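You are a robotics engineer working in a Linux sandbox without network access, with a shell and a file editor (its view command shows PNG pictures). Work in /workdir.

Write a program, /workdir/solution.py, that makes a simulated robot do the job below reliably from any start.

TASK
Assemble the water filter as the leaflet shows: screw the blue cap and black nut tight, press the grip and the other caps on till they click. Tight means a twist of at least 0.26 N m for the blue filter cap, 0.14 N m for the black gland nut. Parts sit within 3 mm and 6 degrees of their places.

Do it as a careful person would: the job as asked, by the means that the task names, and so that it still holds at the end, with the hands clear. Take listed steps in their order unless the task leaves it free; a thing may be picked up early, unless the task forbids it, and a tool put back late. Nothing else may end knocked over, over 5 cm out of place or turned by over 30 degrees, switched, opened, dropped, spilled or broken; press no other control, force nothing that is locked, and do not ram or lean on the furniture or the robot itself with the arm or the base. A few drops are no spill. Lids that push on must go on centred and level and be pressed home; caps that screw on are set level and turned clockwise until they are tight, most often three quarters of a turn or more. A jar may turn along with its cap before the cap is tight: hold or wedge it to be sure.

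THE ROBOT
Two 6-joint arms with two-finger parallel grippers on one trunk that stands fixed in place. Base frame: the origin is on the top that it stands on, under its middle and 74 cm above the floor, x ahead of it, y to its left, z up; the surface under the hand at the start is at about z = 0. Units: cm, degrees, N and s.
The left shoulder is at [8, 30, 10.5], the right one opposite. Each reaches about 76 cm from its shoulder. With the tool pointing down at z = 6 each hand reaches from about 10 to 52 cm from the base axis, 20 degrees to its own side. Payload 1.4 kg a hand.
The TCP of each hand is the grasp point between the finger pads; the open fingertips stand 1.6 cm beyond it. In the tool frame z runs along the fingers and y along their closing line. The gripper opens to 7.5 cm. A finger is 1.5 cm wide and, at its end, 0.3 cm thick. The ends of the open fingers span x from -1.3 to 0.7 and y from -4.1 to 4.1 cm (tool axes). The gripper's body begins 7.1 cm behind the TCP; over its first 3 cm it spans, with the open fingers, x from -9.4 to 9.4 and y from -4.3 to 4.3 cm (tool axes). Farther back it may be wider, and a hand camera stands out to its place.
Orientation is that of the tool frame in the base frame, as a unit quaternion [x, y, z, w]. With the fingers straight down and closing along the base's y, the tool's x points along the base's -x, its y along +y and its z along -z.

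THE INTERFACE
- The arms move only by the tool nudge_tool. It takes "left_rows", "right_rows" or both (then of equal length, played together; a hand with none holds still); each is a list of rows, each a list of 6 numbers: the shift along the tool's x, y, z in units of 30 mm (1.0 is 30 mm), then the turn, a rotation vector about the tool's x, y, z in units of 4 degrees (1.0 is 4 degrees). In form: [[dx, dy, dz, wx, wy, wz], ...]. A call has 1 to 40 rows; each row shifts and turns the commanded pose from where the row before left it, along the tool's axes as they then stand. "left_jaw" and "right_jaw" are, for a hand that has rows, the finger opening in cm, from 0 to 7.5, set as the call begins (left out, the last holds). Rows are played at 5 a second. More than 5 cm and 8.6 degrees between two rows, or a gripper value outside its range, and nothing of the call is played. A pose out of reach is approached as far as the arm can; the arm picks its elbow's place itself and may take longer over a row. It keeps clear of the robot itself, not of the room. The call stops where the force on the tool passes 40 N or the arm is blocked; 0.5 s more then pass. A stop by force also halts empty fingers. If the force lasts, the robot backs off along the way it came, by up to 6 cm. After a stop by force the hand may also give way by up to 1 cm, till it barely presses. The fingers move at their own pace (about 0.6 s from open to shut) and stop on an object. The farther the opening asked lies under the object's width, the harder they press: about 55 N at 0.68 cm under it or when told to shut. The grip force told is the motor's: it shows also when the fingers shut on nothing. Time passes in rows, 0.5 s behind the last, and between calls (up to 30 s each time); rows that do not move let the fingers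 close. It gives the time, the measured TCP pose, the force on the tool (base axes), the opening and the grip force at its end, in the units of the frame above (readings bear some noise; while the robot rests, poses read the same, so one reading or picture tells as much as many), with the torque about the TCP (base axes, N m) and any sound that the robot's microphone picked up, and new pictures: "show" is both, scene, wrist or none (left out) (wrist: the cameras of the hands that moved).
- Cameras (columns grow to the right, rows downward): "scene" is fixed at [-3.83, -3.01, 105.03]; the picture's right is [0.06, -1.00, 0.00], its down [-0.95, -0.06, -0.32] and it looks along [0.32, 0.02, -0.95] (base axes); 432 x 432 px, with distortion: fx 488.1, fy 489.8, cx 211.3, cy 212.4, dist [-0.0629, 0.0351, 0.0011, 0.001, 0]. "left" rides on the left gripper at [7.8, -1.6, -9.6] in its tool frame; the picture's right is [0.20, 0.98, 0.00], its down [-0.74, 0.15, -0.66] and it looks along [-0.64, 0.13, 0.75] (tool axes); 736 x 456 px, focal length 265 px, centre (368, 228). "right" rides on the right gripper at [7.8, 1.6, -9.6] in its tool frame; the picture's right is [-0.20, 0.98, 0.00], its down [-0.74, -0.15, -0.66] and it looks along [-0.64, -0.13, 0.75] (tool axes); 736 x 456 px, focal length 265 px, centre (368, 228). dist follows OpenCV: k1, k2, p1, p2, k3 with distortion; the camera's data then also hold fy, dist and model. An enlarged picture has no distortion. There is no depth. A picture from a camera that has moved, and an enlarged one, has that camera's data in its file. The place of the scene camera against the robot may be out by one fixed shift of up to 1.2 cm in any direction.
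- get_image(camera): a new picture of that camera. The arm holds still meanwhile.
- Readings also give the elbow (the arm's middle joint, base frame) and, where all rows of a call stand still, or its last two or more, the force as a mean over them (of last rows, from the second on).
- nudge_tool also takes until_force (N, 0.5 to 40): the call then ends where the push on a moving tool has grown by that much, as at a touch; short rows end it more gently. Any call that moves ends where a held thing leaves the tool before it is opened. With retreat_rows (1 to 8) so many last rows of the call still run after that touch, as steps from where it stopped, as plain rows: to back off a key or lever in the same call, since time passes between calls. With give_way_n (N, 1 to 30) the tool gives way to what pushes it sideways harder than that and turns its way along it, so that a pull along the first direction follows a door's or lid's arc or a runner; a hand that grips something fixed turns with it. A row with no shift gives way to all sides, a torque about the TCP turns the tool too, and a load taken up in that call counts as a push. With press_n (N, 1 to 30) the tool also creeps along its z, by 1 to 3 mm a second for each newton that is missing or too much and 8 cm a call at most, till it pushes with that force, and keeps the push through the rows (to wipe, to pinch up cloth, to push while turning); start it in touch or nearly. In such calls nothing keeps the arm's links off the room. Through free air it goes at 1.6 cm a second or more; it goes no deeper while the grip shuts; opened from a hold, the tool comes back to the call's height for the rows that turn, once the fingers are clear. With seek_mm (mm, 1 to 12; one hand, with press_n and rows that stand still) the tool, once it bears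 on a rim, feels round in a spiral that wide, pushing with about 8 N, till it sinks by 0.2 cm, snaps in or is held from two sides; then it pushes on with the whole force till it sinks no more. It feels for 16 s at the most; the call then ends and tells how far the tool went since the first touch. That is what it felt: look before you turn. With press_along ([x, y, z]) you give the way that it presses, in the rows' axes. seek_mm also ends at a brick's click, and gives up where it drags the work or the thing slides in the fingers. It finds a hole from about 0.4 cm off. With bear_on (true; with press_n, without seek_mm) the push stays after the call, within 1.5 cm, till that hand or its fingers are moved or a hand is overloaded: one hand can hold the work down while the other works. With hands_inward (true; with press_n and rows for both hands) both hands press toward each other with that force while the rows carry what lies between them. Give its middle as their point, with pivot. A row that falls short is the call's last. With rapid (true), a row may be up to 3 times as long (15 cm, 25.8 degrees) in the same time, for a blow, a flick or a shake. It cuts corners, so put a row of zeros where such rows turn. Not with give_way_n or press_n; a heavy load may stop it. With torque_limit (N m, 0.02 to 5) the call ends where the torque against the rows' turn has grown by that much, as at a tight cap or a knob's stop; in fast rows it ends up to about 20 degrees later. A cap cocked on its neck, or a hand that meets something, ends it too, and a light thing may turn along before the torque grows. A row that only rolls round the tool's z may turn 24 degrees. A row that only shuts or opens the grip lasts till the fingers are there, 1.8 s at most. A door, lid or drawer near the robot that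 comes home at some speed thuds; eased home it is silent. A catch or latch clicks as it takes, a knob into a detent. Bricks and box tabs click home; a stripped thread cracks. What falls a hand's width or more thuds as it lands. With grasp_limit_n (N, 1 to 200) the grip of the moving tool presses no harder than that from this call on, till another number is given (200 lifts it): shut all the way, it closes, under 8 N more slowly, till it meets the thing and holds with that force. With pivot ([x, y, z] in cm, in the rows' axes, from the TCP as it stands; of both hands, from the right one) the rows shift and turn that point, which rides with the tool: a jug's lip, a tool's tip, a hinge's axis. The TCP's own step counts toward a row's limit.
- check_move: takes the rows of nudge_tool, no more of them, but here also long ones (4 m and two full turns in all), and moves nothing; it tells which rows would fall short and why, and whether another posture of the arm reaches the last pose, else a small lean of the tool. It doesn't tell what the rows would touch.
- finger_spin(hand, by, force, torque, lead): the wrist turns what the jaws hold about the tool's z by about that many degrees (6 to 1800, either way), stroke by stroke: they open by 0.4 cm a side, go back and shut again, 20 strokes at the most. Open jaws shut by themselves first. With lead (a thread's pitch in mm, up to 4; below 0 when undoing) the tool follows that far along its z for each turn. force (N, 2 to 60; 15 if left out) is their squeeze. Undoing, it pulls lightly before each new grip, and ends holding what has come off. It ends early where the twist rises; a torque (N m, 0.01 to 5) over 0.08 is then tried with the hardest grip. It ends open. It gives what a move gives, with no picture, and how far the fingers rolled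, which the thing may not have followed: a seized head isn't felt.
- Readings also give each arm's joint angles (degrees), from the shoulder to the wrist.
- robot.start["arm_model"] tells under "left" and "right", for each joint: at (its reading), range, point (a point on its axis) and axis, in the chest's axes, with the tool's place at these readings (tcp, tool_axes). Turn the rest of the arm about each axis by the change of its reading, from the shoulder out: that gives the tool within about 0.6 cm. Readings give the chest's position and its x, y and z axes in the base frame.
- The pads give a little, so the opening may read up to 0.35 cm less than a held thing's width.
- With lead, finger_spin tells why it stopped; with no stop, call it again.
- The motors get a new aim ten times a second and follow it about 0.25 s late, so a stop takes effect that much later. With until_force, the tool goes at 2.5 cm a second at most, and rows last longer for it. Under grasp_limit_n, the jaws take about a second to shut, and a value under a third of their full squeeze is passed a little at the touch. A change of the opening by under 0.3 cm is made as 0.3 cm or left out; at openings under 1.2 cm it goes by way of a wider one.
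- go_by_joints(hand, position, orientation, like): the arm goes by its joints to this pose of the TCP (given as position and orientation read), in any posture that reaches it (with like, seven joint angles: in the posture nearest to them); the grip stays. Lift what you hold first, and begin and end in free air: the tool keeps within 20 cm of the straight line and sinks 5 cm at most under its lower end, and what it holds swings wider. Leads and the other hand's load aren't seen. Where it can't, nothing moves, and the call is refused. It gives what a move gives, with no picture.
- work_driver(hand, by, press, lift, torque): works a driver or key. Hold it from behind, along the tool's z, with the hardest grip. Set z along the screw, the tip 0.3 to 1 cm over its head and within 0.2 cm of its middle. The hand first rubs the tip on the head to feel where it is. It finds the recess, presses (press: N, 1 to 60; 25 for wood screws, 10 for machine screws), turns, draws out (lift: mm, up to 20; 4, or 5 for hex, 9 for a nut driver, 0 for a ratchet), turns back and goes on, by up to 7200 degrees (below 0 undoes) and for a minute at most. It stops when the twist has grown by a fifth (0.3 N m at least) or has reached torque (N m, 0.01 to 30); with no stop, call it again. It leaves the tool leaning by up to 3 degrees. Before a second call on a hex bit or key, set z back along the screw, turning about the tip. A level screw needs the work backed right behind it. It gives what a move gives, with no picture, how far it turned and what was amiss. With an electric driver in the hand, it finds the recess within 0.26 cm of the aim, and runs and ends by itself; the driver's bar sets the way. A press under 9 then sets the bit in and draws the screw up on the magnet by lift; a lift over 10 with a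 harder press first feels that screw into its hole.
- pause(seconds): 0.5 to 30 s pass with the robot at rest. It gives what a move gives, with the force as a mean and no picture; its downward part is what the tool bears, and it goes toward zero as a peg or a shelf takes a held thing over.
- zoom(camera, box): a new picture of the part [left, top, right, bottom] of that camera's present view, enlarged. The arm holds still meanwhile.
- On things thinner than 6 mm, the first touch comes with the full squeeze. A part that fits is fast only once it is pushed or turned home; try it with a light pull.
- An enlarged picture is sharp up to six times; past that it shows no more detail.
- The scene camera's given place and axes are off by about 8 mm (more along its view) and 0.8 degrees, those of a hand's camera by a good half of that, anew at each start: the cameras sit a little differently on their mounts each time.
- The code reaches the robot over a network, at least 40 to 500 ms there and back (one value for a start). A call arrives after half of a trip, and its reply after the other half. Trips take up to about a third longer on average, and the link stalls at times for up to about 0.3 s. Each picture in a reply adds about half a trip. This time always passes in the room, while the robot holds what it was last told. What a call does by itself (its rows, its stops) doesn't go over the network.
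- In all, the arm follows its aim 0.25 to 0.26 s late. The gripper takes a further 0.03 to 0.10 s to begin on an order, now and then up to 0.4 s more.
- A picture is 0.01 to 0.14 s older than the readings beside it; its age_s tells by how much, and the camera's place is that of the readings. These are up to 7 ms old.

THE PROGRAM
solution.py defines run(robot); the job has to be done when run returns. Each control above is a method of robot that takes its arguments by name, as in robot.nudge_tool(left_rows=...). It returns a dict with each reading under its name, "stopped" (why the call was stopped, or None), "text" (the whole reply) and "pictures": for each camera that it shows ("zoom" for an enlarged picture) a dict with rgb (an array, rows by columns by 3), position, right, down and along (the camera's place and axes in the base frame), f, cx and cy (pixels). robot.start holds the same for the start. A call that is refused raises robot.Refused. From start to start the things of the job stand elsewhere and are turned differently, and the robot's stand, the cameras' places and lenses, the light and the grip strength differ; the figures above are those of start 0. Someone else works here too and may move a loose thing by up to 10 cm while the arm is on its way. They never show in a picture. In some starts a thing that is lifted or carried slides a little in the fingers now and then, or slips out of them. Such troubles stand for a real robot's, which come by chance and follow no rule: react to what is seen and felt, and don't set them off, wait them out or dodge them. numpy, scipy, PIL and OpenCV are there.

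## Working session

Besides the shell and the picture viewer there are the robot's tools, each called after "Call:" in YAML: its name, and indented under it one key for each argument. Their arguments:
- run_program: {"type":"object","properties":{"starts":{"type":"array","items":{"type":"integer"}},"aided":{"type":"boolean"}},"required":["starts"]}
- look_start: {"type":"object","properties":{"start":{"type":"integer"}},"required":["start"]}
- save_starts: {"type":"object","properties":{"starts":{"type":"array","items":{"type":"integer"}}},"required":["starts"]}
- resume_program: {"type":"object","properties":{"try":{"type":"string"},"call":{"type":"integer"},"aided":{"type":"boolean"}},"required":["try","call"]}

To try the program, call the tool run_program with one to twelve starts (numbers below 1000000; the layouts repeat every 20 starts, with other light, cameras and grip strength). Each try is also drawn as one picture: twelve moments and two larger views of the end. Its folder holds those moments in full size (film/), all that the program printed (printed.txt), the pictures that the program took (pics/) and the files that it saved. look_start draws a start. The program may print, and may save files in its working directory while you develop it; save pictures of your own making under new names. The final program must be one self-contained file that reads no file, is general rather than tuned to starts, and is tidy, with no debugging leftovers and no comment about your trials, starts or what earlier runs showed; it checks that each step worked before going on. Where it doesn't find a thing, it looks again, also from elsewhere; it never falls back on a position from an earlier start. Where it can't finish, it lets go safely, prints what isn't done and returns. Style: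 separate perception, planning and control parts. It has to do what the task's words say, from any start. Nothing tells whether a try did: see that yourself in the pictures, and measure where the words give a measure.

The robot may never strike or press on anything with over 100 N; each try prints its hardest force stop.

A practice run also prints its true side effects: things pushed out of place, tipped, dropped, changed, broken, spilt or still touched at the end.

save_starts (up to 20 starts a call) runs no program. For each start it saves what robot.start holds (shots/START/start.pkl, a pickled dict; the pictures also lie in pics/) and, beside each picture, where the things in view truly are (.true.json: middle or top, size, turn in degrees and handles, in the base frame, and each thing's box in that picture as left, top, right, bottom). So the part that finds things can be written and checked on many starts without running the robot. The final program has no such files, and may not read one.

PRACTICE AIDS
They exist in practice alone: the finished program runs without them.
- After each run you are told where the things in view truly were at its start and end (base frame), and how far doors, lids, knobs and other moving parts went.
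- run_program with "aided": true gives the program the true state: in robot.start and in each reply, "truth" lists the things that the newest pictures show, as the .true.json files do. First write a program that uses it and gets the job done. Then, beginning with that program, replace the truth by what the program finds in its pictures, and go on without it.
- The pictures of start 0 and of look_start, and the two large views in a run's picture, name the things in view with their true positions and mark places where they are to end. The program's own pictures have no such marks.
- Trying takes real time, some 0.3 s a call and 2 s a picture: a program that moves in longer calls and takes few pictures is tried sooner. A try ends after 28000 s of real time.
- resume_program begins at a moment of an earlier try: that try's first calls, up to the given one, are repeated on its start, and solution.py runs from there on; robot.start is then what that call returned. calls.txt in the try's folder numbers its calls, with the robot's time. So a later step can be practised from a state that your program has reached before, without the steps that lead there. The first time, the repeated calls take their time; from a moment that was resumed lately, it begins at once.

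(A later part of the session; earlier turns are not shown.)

View /workdir/v/a.jpg

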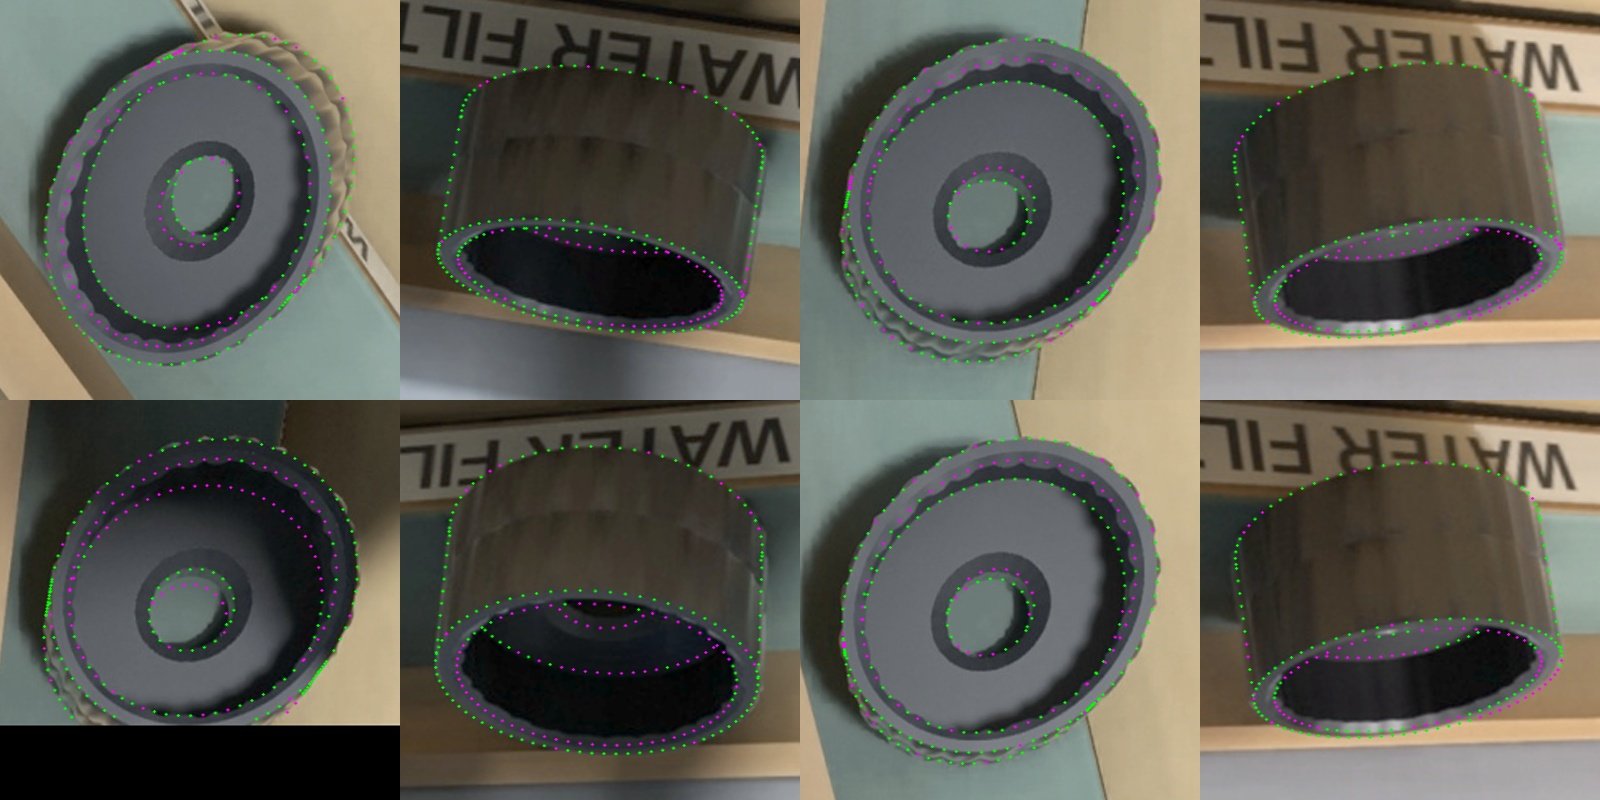

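```bash
cd /workdir && wc -l src/*.py && cat src/g_spot.py
```

```text
   259 src/a_geom.py
   175 src/b_shapes.py
   265 src/c_vision.py
   197 src/d_arm.py
   190 src/e_motion.py
    33 src/f_look.py
   214 src/g_grasp.py
   200 src/g_spot.py
   193 src/h_eyes.py
    99 src/i_moves.py
   128 src/j_find.py
   278 src/k_skills.py
   160 src/l_job.py
  2391 total
from src.g_grasp import *  # DEV
# =====================================================================================================================
# PERCEPTION: making out the board, the leaflet and loose parts in pictures
# =====================================================================================================================

BOARD_COLOUR = np.array([0.84, 1.0, 0.98])
ATTITUDES = [pose(R=rot(UP * bearing * DEG) @ rot(Y * lean * DEG))
             for lean in (0, 26, 50, 90, 132, 180) for bearing in range(0, 360, 30 if lean % 180 else 360)]


def grid(xs, ys, z):
    return np.stack([*np.meshgrid(xs, ys), np.full((len(ys), len(xs)), float(z))], axis=-1)


def shown(view, points, screens):
    """The pixels of points, and whether the view shows each past the screens."""
    pixels, far = view.project(points), np.linalg.norm(points - view.eye, axis=-1)
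    seen = view.inside(pixels) & ((points - view.eye) @ view.T[:3, 2] > 3)
    seen[seen] = cast(screens, view.eye, unit(points[seen] - view.eye))[0] > far[seen] - 0.2
    return pixels, seen


def best_cover(scenes, points, rating, pattern, yaws):
    """Lays the views out on a level grid of 1 cm, and finds the pose at which a pattern matches their rated colours best."""
    layout = np.zeros(points.shape[:2], np.float32)
    for view, screens in scenes:
        pixels, seen = shown(view, points, screens)
        colours = view.lookup(cv2.blur(view.rgb, (3, 3)), pixels) * view.gains + 10.0
        layout += seen * rating(*np.moveaxis(colours, -1, 0)) / (1 + (np.linalg.norm(points - view.eye, axis=-1) / 55) ** 4)
    found, offsets = [], grid(np.arange(-52, 53.0), np.arange(-52, 53.0), 0)
    for yaw in yaws:
        match = cv2.filter2D(layout, -1, np.float32(pattern(offsets @ rot(UP * yaw))), borderType=cv2.BORDER_CONSTANT)
        found.append((match.max(), pose(points[np.unravel_index(match.argmax(), match.shape)] * (1, 1, 0), rot(UP * yaw))))
    return max(found, key=lambda pair: pair[0])[1]


def board_guess(scenes):
    """The pose of the board's middle, but for half a turn."""
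    def greenness(r, g, b):
        return np.clip(np.minimum(g - r, 2.5 * g - 1.5 * r - b) / (r + g + b) / 0.025, -1, 1)

    def pattern(offsets):
        beyond = (np.abs(offsets) - (10.5, 44, 9)).max(-1)
        return np.where(beyond < 0, 1, -0.6 * (beyond < 6))

    return best_cover(scenes, grid(np.arange(0, 75.0), np.arange(-85, 75.0), BOARD_TOP), greenness, pattern,
                      np.arange(-90, 90, 2) * DEG)


def leaflet_fit(scenes):
    """Fits the leaflet, starting from where its pale foot meets the table behind the board."""
    def paleness(r, g, b):
        return np.clip(np.minimum((b / r - 0.8) / 0.08, (b / g - 0.84) / 0.04 - 12 * np.maximum(g / r - b / g - 0.05, 0) / 0.5), -1, 1)

    def pattern(offsets):
        x, beside = offsets[..., 0], np.abs(offsets[..., 1]) - 21
        return np.where((x > 0) & (beside < 0), 1.0, -1.0 - 2 * (x > 0)) * (np.abs(x) < 3.5) * (beside < 3)

    guess = best_cover(scenes, grid(np.arange(10, 38.0), np.arange(-40, 41.0), 0), paleness, pattern, np.arange(-20, 21, 2) * DEG)
    return best_fit([LEAFLET.at(guess)], scenes, guess[:3, 3], spread((0.6, 1.0, 0.05), (0.3, 0.3, 1.5)))


def white_balance(view, screens):
    """The gains that give the board its true colour in this view."""
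    pixels, seen = shown(view, grid(np.arange(-6, 13.0), np.arange(-42, 43.0), BOARD_TOP), [BOARD, BODY] + screens)
    colours = view.lookup(view.rgb, pixels[seen]) + 1.0
    return BOARD_COLOUR / np.median(colours / colours[:, 1:2], axis=0) if seen.sum() > 50 else view.gains


def open_ground(view, ground, others, step=4):
    """For each pixel, the height at which it shows the ground (board, table or leaflet); nan where other things show."""
    pixels = grid(*(np.arange(step / 2, n, step) for n in view.size), 0)[..., :2]
    rays = view.rays(pixels.reshape(-1, 2))
    far, colour, which = cast(ground + others, view.eye, rays)
    height = view.eye[2] + np.minimum(far, 99) * rays[:, 2]
    free = (which >= 0) & (which < len(ground)) & (far < 65) & ((which > 0) | (height < BOARD_TOP + 0.01))
    return cv2.resize(np.where(free, height, np.nan).reshape(pixels.shape[:2]), tuple(view.size), interpolation=cv2.INTER_NEAREST)


def patches(view, part, ground):
    """The middles of free-standing patches of the part's colour that are about its size, the likeliest first."""
    small, free = np.ones((3, 3), np.uint8), ground < BOARD_TOP + part.height + 1
    mask = cv2.morphologyEx(np.uint8(alike(view.labels, part.colour) & free), cv2.MORPH_OPEN, small)
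    count, index, stats, middles = cv2.connectedComponentsWithStats(cv2.morphologyEx(mask, cv2.MORPH_CLOSE, small))
    rims = np.where(index > 0, 0, cv2.dilate(np.uint16(index), small, iterations=2))
    free[:2] = free[-2:] = free[:, :2] = free[:, -2:] = False
    cut = np.bincount(rims[~free], minlength=count) / np.maximum(np.bincount(rims.ravel(), minlength=count), 1)
    found = []
    for area, pixel, share in zip(stats[1:, cv2.CC_STAT_AREA], middles[1:], cut[1:]):
        depth = (view.on_level(pixel, 2.5) - view.eye) @ view.T[:3, 2]
        size = area * (depth / view.f) ** 2 * (view.rays(pixel) @ view.T[:3, 2]) / (math.pi * part.radius ** 2)
        if share < (0.2 if part.colour in (GREY, DARK) else 0.4) and 0.2 < size < 1.5 + 1.2 * part.height / part.radius:
            found.append((abs(math.log(size / 1.2)) + 2 * share, pixel))
    return [pixel for _, pixel in sorted(found, key=lambda pair: pair[0])]


def rested(part, T, eye, level):
    """The pose T, slid along the line of sight till the part's lowest point is at that level."""
    sight = part.middle(T) - eye
    return shifted(T, sight * (level - apply(T, part.corners)[:, 2].min()) / min(sight[2], -1e-3))


def rest_poses(part, view, pixel, things):
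    """The poses in which the part could lie, clear of the things, and show its colour at that pixel. Each with its level."""
    poses = []
    for T, mark, level in itertools.product(ATTITUDES, part.marks or (part.height / 2,), (0, BOARD_TOP)):
        axis = T[:3, 2]
        T = shifted(T, view.on_level(pixel, level + axis[2] * mark - (part.corners @ T[2, :3]).min()) - axis * mark)
        inside = over_board(part.middle(T))
        if (axis[2] > -0.1 or not part.reversible) and (inside > -1.5 if level else -24 < inside < 1.5):
            poses.append((T, level))
    cores = np.array([apply(T, UP * np.linspace(0.1, 0.9, 5)[:, None] * part.height) for T, _ in poses]).reshape(-1, 5, 3)
    room = np.min([thing.gap(cores) for thing in things], axis=(0, 2))
    return [each for each, gap in zip(poses, room) if gap > 0.05 * part.height]


def free_leans(part):
    """The tilts at which the part lies still on a flat top."""
    outline = np.vstack([solid.profile for solid in part.solids])
    hull = ConvexHull(np.vstack([outline, outline * (-1, 1)]))
    faces = [np.arccos(-np.clip(normal[1], -1, 1)) for normal, (i, j) in zip(hull.equations, hull.simplices)
             if norm(hull.points[i] - hull.points[j]) > 0.7 * min(part.radius, part.height)]
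    return np.array(faces)


def can_rest(part, T, things, slack):
    """Whether the part lies flat, or would run into one of the things if it fell a little farther."""
    if np.abs(free_leans(part) - tilt(T)).min() < slack * 12 * DEG:
        return True
    rim = apply(T, part.corners)
    foot = rim[rim[:, 2].argmin()]
    rim = rim[rim[:, 2] > foot[2] + 0.4]
    fallen = (rim - foot) @ rot(unit(np.cross(UP, part.middle(T) - foot)) * slack * 25 * DEG).T + foot
    return any(thing.gap(fallen).min() + 0.2 < min(thing.gap(rim).min(), 0.2) for thing in things)


def evidence(fit):
    """The length of the picture's edges that a fit explains, less what it expects in vain; and its outline's length."""
    explained, length = 0.0, 0.0
    for outline in fit.outlines():
        miss, clear = outline.measure(1.0)
        step = outline.colour_step(outline.pixels, outline.normals, outline.colours, 2.8)
        share = 1 / (np.linalg.norm(outline.pixels[:, None] - outline.pixels, axis=2) < 2.6).sum(1)
        explained += share @ (np.where((np.abs(miss) < 1.2) & (clear > 0.15), 0.9 + clear, -1.4) + step)
        length += share.sum()
    return explained if length else -math.inf, length


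def levelled(part, T):
    """The pose T, turned about the part's middle till it stands straight, on its foot or on its head."""
    axis = UP * np.sign(T[2, 2])
    return aligned(T, part.middle(T) - axis * part.height / 2, axis)


def make_out(part, scene, poses, props):
    """Fits the part to a close view, starting from each of the poses. Returns the fit that the view bears out best."""
    view, others = scene
    middle, size = part.middle(poses[0][0]), math.hypot(part.radius, part.height / 2)
    coarse, fine = ([(view.without_grain(grain, middle), others)] for grain in (size / 14, max(part.grain, size / 40)))

    def trial(T, level, straight, scenes, shift, lean):
        T = rested(part, levelled(part, T) if straight else T, view.eye, level)
        return Fit([part.thing(T)], scenes, part.middle(T), part_spread(T, (shift, shift, 0.1), 0.4 if straight else lean))

    def worth(fit, straight):
        explained, length = evidence(fit)
        if straight:
            return explained + (1.0 if part.grain else 0.2) * length
        return explained - 0.8 * length * (not can_rest(part, fit.T, props, 0.6))

    best = []
    for straight in (True, False):
        fits = [(trial(T, level, straight, coarse, 0.25 * size, 8).search(0, 250, 5 if straight else 2), level)
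                for T, level in poses if straight == (abs(T[2, 2]) > 0.998)]
        fits.sort(key=lambda pair: -pair[0].score)
        for keep, scenes, shift, lean in ((12, coarse, 0.1 * size, 7), (6, fine, 0.05 * size, 4), (2, fine, 0.03 * size, 2)):
            fits = [(trial(fit.T, level, straight, scenes, shift, lean).search(1, 400).refine(), level) for fit, level in fits[:keep]]
            fits.sort(key=lambda pair: -worth(pair[0], straight))
        best += [(worth(fit, straight), fit) for fit, _ in fits[:1]]
    return max(best, key=lambda each: each[0])[1]


def convincing(part, fit, least):
    """Whether a fit scores at least so much, and the part's colour fills its outline and ends there."""
    view, others = fit.scenes[0]
    corners = view.project(apply(fit.T, part.corners))
    margin = 0.2 * np.ptp(corners, axis=0)
    pixels = grid(*np.linspace(corners.min(0) - margin, corners.max(0) + margin, 40).T, 0)[..., :2].reshape(-1, 2)
    pixels = pixels[view.inside(pixels)]
    _, colour, which = cast([part.thing(fit.T)] + others, view.eye, view.rays(pixels))
    face, around = (which == 0) & (colour > OTHER), (which > 0) & ((colour == GREEN) | (colour == WOOD))
    if fit.score < least or fit.support < 0.52 or fit.points < 45 or face.sum() < 20 or around.sum() < 20:
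        return False
    labels, light = view.lookup(view.labels, pixels), view.lookup(view.rgb, pixels).max(1)
    filled, spilt = alike(labels, colour), alike(labels, part.colour)
    if part.colour == DARK:
        shade = light / np.percentile(light[around], 75)
        filled, spilt = (filled & (shade < 0.85)) | (shade < 0.5), spilt & (shade < 0.85)
    LOG("   looks", filled[face].mean(), spilt[around].mean())  # DBG
    return filled[face].mean() > (0.35 if fit.support > 0.8 else 0.6) and spilt[around].mean() < 0.25
```

```bash
cd /workdir && cat src/l_job.py
```

```text
from src.k_skills import *  # DEV
# =====================================================================================================================
# THE JOB: what to do next, and checking that it worked
# =====================================================================================================================

STEPS_PER_PART = 18
SETBACKS = (Trouble, np.linalg.LinAlgError)


class Job:
    def __init__(self, robot):
        self.rig, self.bench = Rig(robot), Bench()
        self.eyes = Eyes(self.rig, self.bench)
        self.mover = Mover(self.rig, self.bench, self.eyes)
        self.finder = Finder(self.rig, self.bench, self.eyes, self.mover)
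        self.fitter = Fitter(self.rig, self.bench, self.eyes, self.mover)
        self.arms = list(self.rig.arms.values())
        self.last_arm = self.arms[0]
        self.tries = collections.Counter()

    def count(self, part, step):
        """Counts a try at a step. Returns how many came before it."""
        self.tries[part, step] += 1
        return self.tries[part, step] - 1

    def fit(self, part):
        """Works on a part till it is home. Returns whether it is."""
        for _ in range(STEPS_PER_PART):
            if part.done or self.tries[part, "search"] > 4 or self.tries[part, "fasten"] > 3:
                break
            try:
                self.advance(part)
            except SETBACKS as trouble:
                print(f"{part.name}: {trouble}")
                TROUBLE(trouble)  # DBG
                self.recover()
        return part.done

    def advance(self, part):
        holder = next((arm for arm in self.arms if arm.held is part), None)
        if holder is not None:
            self.place(holder, part)
        elif part.T is None:
            self.find(part)
        elif part.placed:
            self.fasten(part)
        elif self.bench.at_site(part):
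            self.mend(part)
        else:
            self.pick(part)

    def find(self, part):
        if self.count(part, "search") == 0 and part.stand is not None and part.in_hand is None:
            self.suppose_at_rest(part)
            return
        self.finder.search([part], [self.last_arm], part.last_seen)
        if part.T is None:
            self.tries[part, "search"] += 2
            self.suppose_at_rest(part)
            raise Trouble(f"the {part.name} isn't seen anywhere on the table")

    def suppose_at_rest(self, part):
        """A part that isn't on the table may be in its stand or in its place: that is where to look next."""
        in_stand = part.stand is not None and part.in_hand is None
        part.T, part.upheld = pose(part.stand if in_stand else (*part.site, part.seat)), True

    def pick(self, part):
        things = self.bench.obstacles(part)
        plan = direct_plan(self.arms, part, part.T, things) or turning_plan(self.arms, part, things)
        if not plan:
            part.last_seen, part.T = part.middle(), None
            raise Trouble(f"no hand can take the {part.name} as it seems to lie")
        LOG("PLAN", part.name, plan.arm.side, lean_of(plan.in_hand), plan.score)  # DBG
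        self.last_arm, self.tries[part, "put in"] = plan.arm, 0
        self.fitter.take(part, plan)

    def place(self, arm, part):
        fits = fitting_scores(arm, part, part.in_hand, self.bench.obstacles()).max() > -np.inf
        if fits and -20 < lean_of(part.in_hand) < 72 and self.count(part, "put in") < 2:
            self.check(part, [arm] + self.fitter.put_in(arm))
        else:
            self.fitter.set_down(arm)

    def fasten(self, part):
        self.count(part, "fasten")
        SAVE(self, "fasten")  # DBG
        self.last_arm = self.fitter.screw(part) if part.finish == "screw" else self.fitter.push(part)
        self.check(part, [self.last_arm])
        if not part.fast:
            raise Trouble(f"the {part.name} isn't tight yet" if part.finish == "screw" else f"the {part.name} didn't click")

    def mend(self, part):
        """Deals with a part that is at its place but doesn't sit right: it is pushed down if level, else taken off."""
        if self.count(part, "mend") == 0 or part.mirror or part.fast or part.turned:
            self.check(part, [])
        elif tilt(part.T) < 9 * DEG and part.T[2, 3] > part.seat and self.count(part, "push") < 2 and part.finish != "screw":
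            self.check(part, [self.fitter.push(part)])
        else:
            self.pick(part)

    def check(self, part, arms):
        """Looks whether the part sits in its place: with these arms as they stand, and else from elsewhere."""
        highest = part.rest if part.finish == "screw" else part.seat
        meant, seen = pose((*part.site, part.seat if part.fast else highest)), None
        part.last_seen = meant[:3, 3]
        if part.mirror:
            part.T, part.placed = meant, True
            return
        for attempt in range(3):
            if attempt or not arms:
                arms = self.finder.look_over(part, meant)
            T = self.eyes.inspect(arms, part, meant) if arms else None
            LOG("seated", part.name, None if T is None else (T[:3, 3], swing(UP, T[:3, 2]) / DEG))  # DBG
            if T is None:
                continue
            seen, off = T, norm(T[:2, 3] - part.site)
            if off < 0.6 and part.seat - 0.3 < T[2, 3] < highest + 0.3 and tilt(T) < 5.5 * DEG:
                part.fast = part.fast and T[2, 3] < part.seat + 0.3
                part.T, part.placed = meant if part.fast or off > 0.15 else T, True
                return
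        part.T, part.placed = meant if part.fast or part.turned else seen, False
        raise Trouble(f"the {part.name} doesn't sit in its place")

    def recover(self):
        """Takes note of what has left the fingers, and gets both hands into free air."""
        for arm in self.arms:
            part = arm.held
            if part is not None and not arm.holds(part):
                part.last_seen, arm.held, self.last_arm = part.middle(arm.carried()), None, arm
                if norm(part.last_seen[:2] - part.site) < 1.5:
                    self.suppose_at_rest(part)
            with contextlib.suppress(Trouble):
                self.mover.get_clear(arm)

    def leave(self):
        """Puts down whatever is still held, and takes both hands away."""
        for arm in self.arms * 2:
            try:
                if arm.held is not None:
                    self.fitter.set_down(arm)
                self.mover.get_clear(arm)
                self.mover.park(arm)
            except Trouble:
                self.recover()


def run(robot):
    job = Job(robot)
    try:
        job.finder.survey()
        for part in job.bench.parts:
            SAVE(job, part.name)  # DBG
            if not job.fit(part):
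                break
    except SETBACKS as trouble:
        print(trouble)
        TROUBLE(trouble)  # DBG
    job.leave()
    undone = [part.name for part in job.bench.parts if not part.done]
    print("Not done: " + ", ".join(undone) if undone else "The water filter is assembled.")
```

```bash
cd /workdir && cat src/k_skills.py src/j_find.py
```

```text
from src.j_find import *  # DEV
# =====================================================================================================================
# CONTROL: taking a part and putting it in its place
# =====================================================================================================================

LEAD = 0.26 / (2 * math.pi)   # of both threads, cm for each radian
TWIST_NOISE = 0.2             # N m that the joints' friction may add to the reading


class Fitter:
    def __init__(self, rig, bench, eyes, mover):
        self.rig, self.bench, self.eyes, self.mover = rig, bench, eyes, mover
        self.arms = list(rig.arms.values())

    def aim_at(self, part, plan):
        """Stands off from the part and measures it with the hand's own camera. Returns the hand's pose for the grasp."""
        arm, hand = plan.arm, plan.hand
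        self.mover.go(arm, backed_off(hand, STANDOFF), part.width + JAW_ROOM)
        view = self.eyes.locate(arm)
        for attempt in range(0 if part.mirror else 3):
            part.last_seen = part.middle()
            if not (self.eyes.refit(arm, part) if part.upheld or attempt else self.eyes.recognise(arm, part, view)):
                raise Trouble(f"the {part.name} isn't seen where it was")
            flip = part.reversible and part.T[:3, 2] @ (hand @ plan.in_hand)[:3, 2] < 0
            part.T = part.T @ pose(UP * part.height, rot(X * math.pi)) if flip else part.T
            T = aligned(hand @ plan.in_hand, part.T[:3, 3], part.T[:3, 2])
            change, hand = twist_between(hand, T @ inv(plan.in_hand)), T @ inv(plan.in_hand)
            if (norm(change[:3]) > 2.5 or norm(change[3:]) > 15 * DEG
                    or handling_scores(arm, part, T[None], plan.in_hand, self.bench.obstacles(part))[0] == -np.inf):
                return None
            if norm(backed_off(hand, STANDOFF)[:3, 3] - arm.T[:3, 3]) < 0.6:
                break
            self.rig.straight(arm, backed_off(hand, STANDOFF))
        return hand

    def take(self, part, plan):
        """Takes the part up, unless it turns out to lie so that the plan won't do."""
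        arm = plan.arm
        part.misses.append(plan.hand)
        hand = self.aim_at(part, plan)
        if hand is None:
            part.misses.pop()
            return
        if self.rig.straight(arm, hand, 1.0, 3.0, until_force=18):
            self.rig.straight(arm, backed_off(hand, STANDOFF))
            raise Trouble(f"the fingers were stopped on their way to the {part.name}")
        self.mover.settle(arm, hand, PAD, 0.12)
        self.rig.play(arm, [STILL] * 6, 0, grasp_limit_n=part.squeeze)
        LOG("gripped", arm.gap, arm.grip, arm.force)  # DBG
        if not arm.holds(part):
            self.rig.jaw(arm, part.width + JAW_ROOM)
            self.rig.straight(arm, backed_off(arm.T, STANDOFF))
            raise Trouble(f"the fingers missed the {part.name}")
        part.in_hand = between_pads(part, inv(arm.T) @ part.T, plan.in_hand)
        lift = max(3.0, part.over + HOVER - part.T[2, 3]) if self.bench.at_site(part) else 3.0
        arm.held, part.T, part.placed = part, None, False
        self.rig.straight(arm, raised(arm.T, lift), 0.8)
        self.check_hold(arm)
        part.misses = []
        if not part.mirror:
            self.eyes.in_hand(arm, 1.0)
        LOG("lifted", arm.gap, arm.grip, twist_between(plan.in_hand, aligned(plan.in_hand, part.in_hand[:3, 3], part.in_hand[:3, 2]), PAD))  # DBG

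    def check_hold(self, arm):
        if not arm.holds(arm.held):
            raise Trouble(f"the {arm.held.name} has slipped out")

    def let_go(self, arm):
        part = arm.held
        part.T = arm.carried()
        self.rig.jaw(arm, part.width + (0.6 if part.wall else RELEASE_ROOM))
        arm.held = None
        self.rig.straight(arm, raised(arm.T, 2.5) if part.wall else backed_off(arm.T, 3.0))

    def set_down(self, arm):
        """Puts the held part on a free spot, from where it can be taken in a better way."""
        part, things = arm.held, self.bench.obstacles()
        _, T, settled = setting_plan(self.arms, arm, part, part.in_hand, things)
        if T is None:
            T = settled = any_setting(arm, part, part.in_hand, things)
        if T is None:
            raise Trouble(f"there is nowhere to put the {part.name} down")
        LOG("SET DOWN", part.middle(T), tilt(T) / DEG, tilt(settled) / DEG)  # DBG
        hand = T @ inv(part.in_hand)
        self.mover.go(arm, raised(hand, 2.5))
        self.check_hold(arm)
        self.eyes.locate(arm)
        if not part.mirror:
            self.eyes.in_hand(arm, 1.5)
        sunk = apply(T, part.corners)[:, 2].min() - apply(hand @ part.in_hand, part.corners)[:, 2].min()
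        self.mover.settle(arm, raised(hand, sunk + 0.6), PAD, 0.12, 2)
        self.lower(arm, arm.carried()[2, 3] - 0.65)
        self.let_go(arm)
        part.T, part.upheld = settled, False

    def bring(self, arm):
        """Carries the part over its place, and has the other hand watch from the side. Returns the watchers."""
        part = arm.held
        scores = fitting_scores(arm, part, part.in_hand, self.bench.obstacles())
        if scores.max() == -np.inf:
            raise Trouble(f"the {part.name} can't be put in as it is held")
        mouth = self.bench.mouth(part)
        over = pose((*mouth[:2], part.over + HOVER)) @ SPINS[scores.argmax()] @ inv(part.in_hand)
        self.mover.go(arm, raised(over, 0.8))
        self.check_hold(arm)
        self.eyes.locate(arm)
        return [] if part.mirror else self.watch(arm, mouth, raised(over, part.entry + 0.4 - part.over - HOVER))

    def watch(self, arm, mouth, hand):
        part, watcher = arm.held, self.rig.other(arm)
        own = unit(((hand @ arm.mount)[:3, 3] - mouth)[:2])
        low = raised(hand, release_height(part, part.in_hand) - part.entry - 0.4)
        sweep = arm.balls(arm.postures(np.array([arm.T, hand, low, backed_off(hand, 3)]))[0]).reshape(-1, 4)
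        ring = apply(hand @ part.in_hand, [(part.radius * math.cos(a), part.radius * math.sin(a), z)
                                           for a in np.arange(12) * 30 * DEG for z in (0, min(part.height, 2))])
        screens = [BODY, arm.hand().at(hand)] + self.bench.loose() + [
            p.thing() for p in self.bench.parts if p.placed and p.site != part.site]

        def cost(eyes):
            sight = unit(eyes - mouth)
            return 3 * (unit(sight[:, :2]) @ own) ** 2 + 2 * sight[:, 2] ** 2 + 0.04 * np.linalg.norm(eyes - mouth, axis=1)

        if not self.mover.look_at(watcher, ring, (17, 48), (8, 65), screens, cost, sweep):
            return []
        self.eyes.locate(watcher)
        LOG("watcher", (watcher.T @ watcher.mount)[:3, 3] - mouth, "own", own)  # DBG
        return [watcher]

    def upright_at(self, arm, foot):
        """The hand's pose that holds its part upright with the foot there."""
        return aligned(arm.carried(), foot) @ inv(arm.held.in_hand)

    def line_up(self, arm, watchers, z, slack=1.5, over=None):
        """Corrects the held part's pose till the cameras show it upright and in line with what takes it."""
        part = arm.held
        for attempt in range(6):
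            aim = self.bench.mouth(part)[:2] if over is None else over
            self.mover.settle(arm, self.upright_at(arm, np.r_[aim, z]), part.in_hand[:3, 3], 0.08, 2)
            self.check_hold(arm)
            T = self.eyes.compare(arm, watchers, slack if attempt == 0 else 0.7)
            if T is None:
                raise Trouble(f"the {part.name} can't be seen in the hand")
            aim = self.bench.mouth(part)[:2] if over is None else over
            LOG("line_up", T[:3, 3] - np.r_[aim, z], swing(UP, T[:3, 2]) / DEG)  # DBG
            if norm(T[:2, 3] - aim) < 0.09 + 0.02 * attempt and tilt(T) < (1.2 + 0.3 * attempt) * DEG and abs(T[2, 3] - z) < 0.25:
                return
        raise Trouble(f"the {part.name} won't line up")

    def lower(self, arm, z):
        """Lowers the held part straight down, softly. Returns whether its foot got to that height."""
        goal = raised(arm.T, z - arm.carried()[2, 3])
        stopped = self.rig.straight(arm, goal, 0.5, until_force=18)
        short = arm.T[2, 3] - goal[2, 3]
        LOG("lower", z, "short", short, stopped, arm.force)  # DBG
        if stopped or short > 0.3:
            self.rig.through(arm, [raised(arm.T, 0.1)], bearing=True)
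            return False
        return True

    def enter(self, arm, watchers):
        """Gets the foot of the part into, or over, what takes it."""
        part = arm.held
        low = part.rest or release_height(part, part.in_hand)
        for _ in range(4):
            self.line_up(arm, watchers, part.entry + 0.4)
            z = max(low, part.entry - 0.7)
            if self.lower(arm, z):
                T = self.eyes.compare(arm, watchers)
                LOG("entered", None if T is None else (T[:3, 3] - np.r_[self.bench.mouth(part)[:2], z], swing(UP, T[:3, 2]) / DEG))  # DBG
                if T is not None and T[2, 3] < z + 0.35 and norm(T[:2, 3] - self.bench.mouth(part)[:2]) < 0.3 and tilt(T) < 5 * DEG:
                    return
            self.rig.straight(arm, raised(arm.T, part.entry + 0.8 - min(z, arm.carried()[2, 3])))
        raise Trouble(f"the {part.name} won't go in")

    def put_in(self, arm):
        """Puts the held part in its place. A part that clicks is pressed home; a screw cap is left on its thread."""
        part, watchers = arm.held, self.bring(arm)
        low = part.rest or release_height(part, part.in_hand)
        clicks = self.rig.clicks
        if part.mirror:
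            self.mover.settle(arm, self.upright_at(arm, np.r_[part.site, low]), PAD, 0.1)
            self.check_hold(arm)
        elif part.wall:
            self.line_up(arm, watchers, part.entry + 0.4)
            self.line_up(arm, watchers, low - 0.1, 0.7)
        else:
            self.enter(arm, watchers)
            if part.onto is not None and part.onto.wobbles and part.finish == "screw":
                part.onto.T = pose((*part.site, part.onto.T[2, 3]))
                self.line_up(arm, watchers, RIM + 0.4, 1.0, np.array(part.site))
            if arm.carried()[2, 3] > low + 0.5:
                self.rig.straight(arm, self.upright_at(arm, np.r_[self.bench.mouth(part)[:2], low + 0.3]), 0.8, until_force=18)
            self.lower(arm, low)
        if part.finish == "click":
            part.fast = self.press(arm, clicks, 24)
        self.let_go(arm)
        part.upheld = True
        return watchers

    def press(self, arm, clicks, force):
        """Presses down, a little more each time, till it clicks or that force is reached. Returns whether it clicked."""
        hand = arm.T
        for depth in np.arange(0.3, 4.3, 0.3):
            if self.rig.clicks > clicks:
                break
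            stopped = self.rig.through(arm, [raised(hand, -depth)], bearing=True)
            LOG("press", depth, hand[2, 3] - arm.T[2, 3], arm.force, stopped)  # DBG
            if stopped or arm.force[2] > force or hand[2, 3] - arm.T[2, 3] > 1.2 + 0.04 * max(arm.force[2], 0):
                break
        self.rig.through(arm, [raised(arm.T, 0.1)], bearing=True)
        return self.rig.clicks > clicks

    def push(self, part):
        """Presses on top of a part that is in its place but not home, with the fingertips. Returns the arm."""
        plan = pushing_plan(self.arms, part, self.bench.obstacles(part))
        if not plan:
            raise Trouble(f"no hand can press on the {part.name}")
        arm, clicks = plan.arm, self.rig.clicks
        self.mover.go(arm, raised(plan.hand, 3), part.straddle)
        self.eyes.locate(arm)
        self.mover.settle(arm, raised(plan.hand, 0.3), TIP, 0.1)
        self.rig.straight(arm, plan.hand, 0.5)
        part.fast = self.press(arm, clicks, 32 if part.finish == "click" else 11) or part.fast
        self.rig.straight(arm, raised(plan.hand, 3))
        return arm

    def screw(self, part):
        """Turns a cap that lies on its thread clockwise, stroke by stroke, till it is tight."""
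        plan, reach = stroke_plan(self.arms, part, self.bench.obstacles(part))
        if not plan:
            raise Trouble(f"no hand can turn the {part.name}")
        arm, centre = plan.arm, np.r_[part.site, part.rest]
        LOG("strokes", arm.side, tilt(inv(plan.in_hand) @ pose(R=rot(X * math.pi))) / DEG, reach / DEG)  # DBG
        self.mover.park(self.rig.other(arm))
        self.mover.go(arm, backed_off(plan.hand, 2.5), part.width + RELEASE_ROOM + 0.4)
        self.eyes.locate(arm)
        stalls = 0
        for count in range(math.ceil(4.5 * 2 * math.pi / reach)):
            sunk = min(max(part.turned - math.pi, 0) * LEAD, part.rest - part.seat)
            start = raised(plan.hand, -sunk)
            self.mover.settle(arm, start, PAD, 0.12, 2)
            self.rig.play(arm, [STILL] * 3, 0, grasp_limit_n=200)
            held = arm.holds(part)
            done, twist = self.stroke(arm, part, raised(start, -0.15), centre, reach) if held else (0.0, 0.0)
            part.turned, stalls = part.turned + done, stalls + (done < reach / 2)
            LOG("stroke", done / DEG, part.turned / DEG, twist, arm.gap, (arm.T @ plan.in_hand)[:3, 3])  # DBG
            self.rig.jaw(arm, part.width + RELEASE_ROOM + 0.4)
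            part.fast = twist > part.twist + TWIST_NOISE
            if part.fast or stalls > 2 or not held:
                break
            if count == 0:
                self.eyes.locate(arm)
            self.rig.through(arm, arc(arc(start, centre, -done)[-1], centre, done), 4.0, 7.6)
        self.rig.straight(arm, backed_off(arm.T, 2.5))
        return arm

    def stroke(self, arm, part, start, centre, reach):
        """One clockwise stroke. Returns how far the hand turned, and the twist that the cap then bore at rest."""
        def progress():
            return (twist_between(arm.T, start)[5] + 20 * DEG) % (2 * math.pi) - 20 * DEG

        def way(begin, end):
            return arc(arc(start, centre, -begin, -begin * LEAD)[-1], centre, begin - end, (begin - end) * LEAD)

        stopped = self.rig.through(arm, way(0, reach), 2.0, 6.0, bearing=True, torque_limit=0.2)
        begun, aim, twist = progress(), progress(), 0.0
        LOG("   turn", aim / DEG, arm.twist_on(centre), arm.force, bool(stopped))  # DBG
        for _ in range(16 if stopped else 0):
            if twist > part.twist + 1.6 * TWIST_NOISE or aim > reach + 6 * DEG or (twist < 0.12 and aim > begun + 9 * DEG):
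                break
            step = (2.5 if twist < part.twist + 0.08 else 1.6) * DEG
            stopped = self.rig.through(arm, way(aim, aim + step), bearing=True)
            aim, twist = aim + step, max(twist, arm.twist_on(centre))
            LOG("   tighten", aim / DEG, progress() / DEG, arm.twist_on(centre), arm.force, stopped)  # DBG
            if stopped:
                break
        self.rig.through(arm, [arm.T], bearing=True)
        return progress(), twist
from src.i_moves import *  # DEV
# =====================================================================================================================
# PERCEPTION: looking round for the board, the leaflet and the parts
# =====================================================================================================================

class Finder:
    PLACES = np.array([(12, 12), (12, -10), (12, 38), (12, -34), (-7, 38), (-8, -34), (-7, 16), (-8, -12)], float)

    def __init__(self, rig, bench, eyes, mover):
        self.rig, self.bench, self.eyes, self.mover = rig, bench, eyes, mover
        self.arms = list(rig.arms.values())
        self.stations = []

    def wake(self):
        """Lifts both hands off the table, and measures where their cameras sit."""
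        rows = [[0, 0, -0.5, 0, 0, 0]] + [[0, 0, -0.5, 0, -1, 0]] * 4
        self.rig.call("nudge_tool", left_rows=rows, right_rows=rows)
        for arm in self.arms:
            for x in (30, 38, 24):
                if self.eyes.find_mount(arm):
                    break
                self.mover.look_at(arm, np.array([(x, 30 if arm.side == "left" else -30, 0)]), (30, 40), (58, 88), [])

    def set_base(self, base, doubt):
        self.bench.base = base
        for arm in self.arms:
            arm.set_work(base, doubt, doubt)

    def find_board(self):
        for x, y in ((34, 12), (30, 6), (38, 18), (34, 22)):
            for arm, side in zip(self.arms, (1, -1)):
                self.mover.look_at(arm, apply(self.bench.base, [(x, side * y, 0)]), (34, 44), (58, 88), [])
            views = [self.rig.picture(arm) for arm in self.arms]
            middle = board_guess([(view, self.eyes.hands()) for view in views])
            guesses = [pose((3, 0, 0)) @ inv(middle @ pose(R=rot(UP * flip))) @ self.bench.base for flip in (0, math.pi)]
            scores = []
            for base in guesses:
                self.set_base(base, 0 if scores else 1.5)
                for arm, view in zip(self.arms, views):
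                    view.T = arm.T @ arm.mount
                scores.append(sum(self.eyes.board_fit(arm, view, 4).score for arm, view in zip(self.arms, views)))
            self.set_base(guesses[np.argmax(scores)], 0)
            LOG("board", inv(self.bench.base)[:3, 3], scores)  # DBG
            views = [self.eyes.locate(arm, 8) for arm in self.arms]
            if all(arm.located for arm in self.arms):
                self.bench.board_found = True
                for arm, view in zip(self.arms, views):
                    arm.gains = white_balance(view, self.eyes.hands())
                return
        raise Trouble("the board with the pump body can't be found")

    def staleness(self, eyes):
        return sum(3 * np.exp(-(np.linalg.norm(eyes - eye, axis=1) / 10) ** 2) for eye in self.stations)

    def overlook(self, place, elevation=(58, 88)):
        """Brings a camera over a place, from where none has looked yet. Returns its arm, or None."""
        for arm in self.arms[::1 if place[1] > 0 else -1]:
            if self.mover.look_at(arm, np.r_[place, 0][None], (28, 40), elevation, [], self.staleness):
                self.stations.append((arm.T @ arm.mount)[:3, 3])
                return arm
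        return None

    def look_over(self, part, T):
        """Brings a camera to a fresh, near view of a part at the pose T. Returns a list of the arm that has it."""
        top = apply(T, part.corners)
        top = top[top[:, 2] > top[:, 2].max() - 0.5]
        for arm in self.arms[::1 if len(self.stations) % 2 else -1]:
            if self.mover.look_at(arm, top, (16, 30), (22, 55), self.bench.things(part), self.staleness):
                self.stations.append((arm.T @ arm.mount)[:3, 3])
                self.eyes.locate(arm)
                return [arm]
        return []

    def find_leaflet(self):
        scenes = []
        for place in self.PLACES[:4]:
            arm = self.overlook(place)
            if arm is not None:
                scenes.append((self.eyes.locate(arm), self.eyes.hands() + [BOARD, BODY]))
            if len(scenes) > 1:
                fit = leaflet_fit(scenes)
                DBG("leaflet", "", fit)  # DBG
                self.bench.leaflet = fit.T if fit.support > 0.5 else None
                if fit.support > 0.65:
                    break

    def scan(self, arm, parts):
        """Looks for the parts in what the arm's camera now shows."""
        view, ground = self.eyes.locate(arm), None
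        links = self.mover.other_balls(arm)[:12]
        for part in sorted(parts, key=lambda each: -each.radius):
            if ground is None:
                ground = open_ground(view, self.bench.ground, self.bench.landmarks()[1:] + self.bench.loose() + self.eyes.hands())
            pixels = [pixel for pixel in patches(view, part, ground)
                      if apply(inv(self.bench.base), view.on_level(pixel, 1))[0] > 12
                      and np.all(np.linalg.norm(np.cross(links[:, :3] - view.eye, view.rays(pixel)), axis=1) > links[:, 3])]
            for pixel in pixels[:3]:
                part.T, part.upheld = self.eyes.examine(arm, part, view, pixel, 0.78), False
                if part.T is not None:
                    LOG("FOUND", part.name, part.middle(), tilt(part.T) / DEG)  # DBG
                    ground = None
                    break

    def search(self, parts, arms=(), near=None, rounds=3):
        """Looks for parts from where these arms are, then round a point, then all over the table, ever more from the side."""
        def missing():
            return [part for part in parts if part.T is None]

        for arm in arms:
            if missing():
                self.scan(arm, missing())
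        places = np.roll(self.PLACES, -2, axis=0)
        if near is not None:
            self.stations = []
            places = np.vstack([near[:2], near[:2], places[np.argsort(np.linalg.norm(places - near[:2], axis=1))]])
        for elevation, place in itertools.product(((58, 88), (42, 70), (35, 88))[:rounds], places):
            if not missing():
                break
            arm = self.overlook(place, elevation)
            if arm is not None:
                self.scan(arm, missing())

    def survey(self):
        self.wake()
        self.find_board()
        self.find_leaflet()
        self.search(self.bench.parts, self.arms, rounds=2)
        self.bench.unknown_height = 0
```

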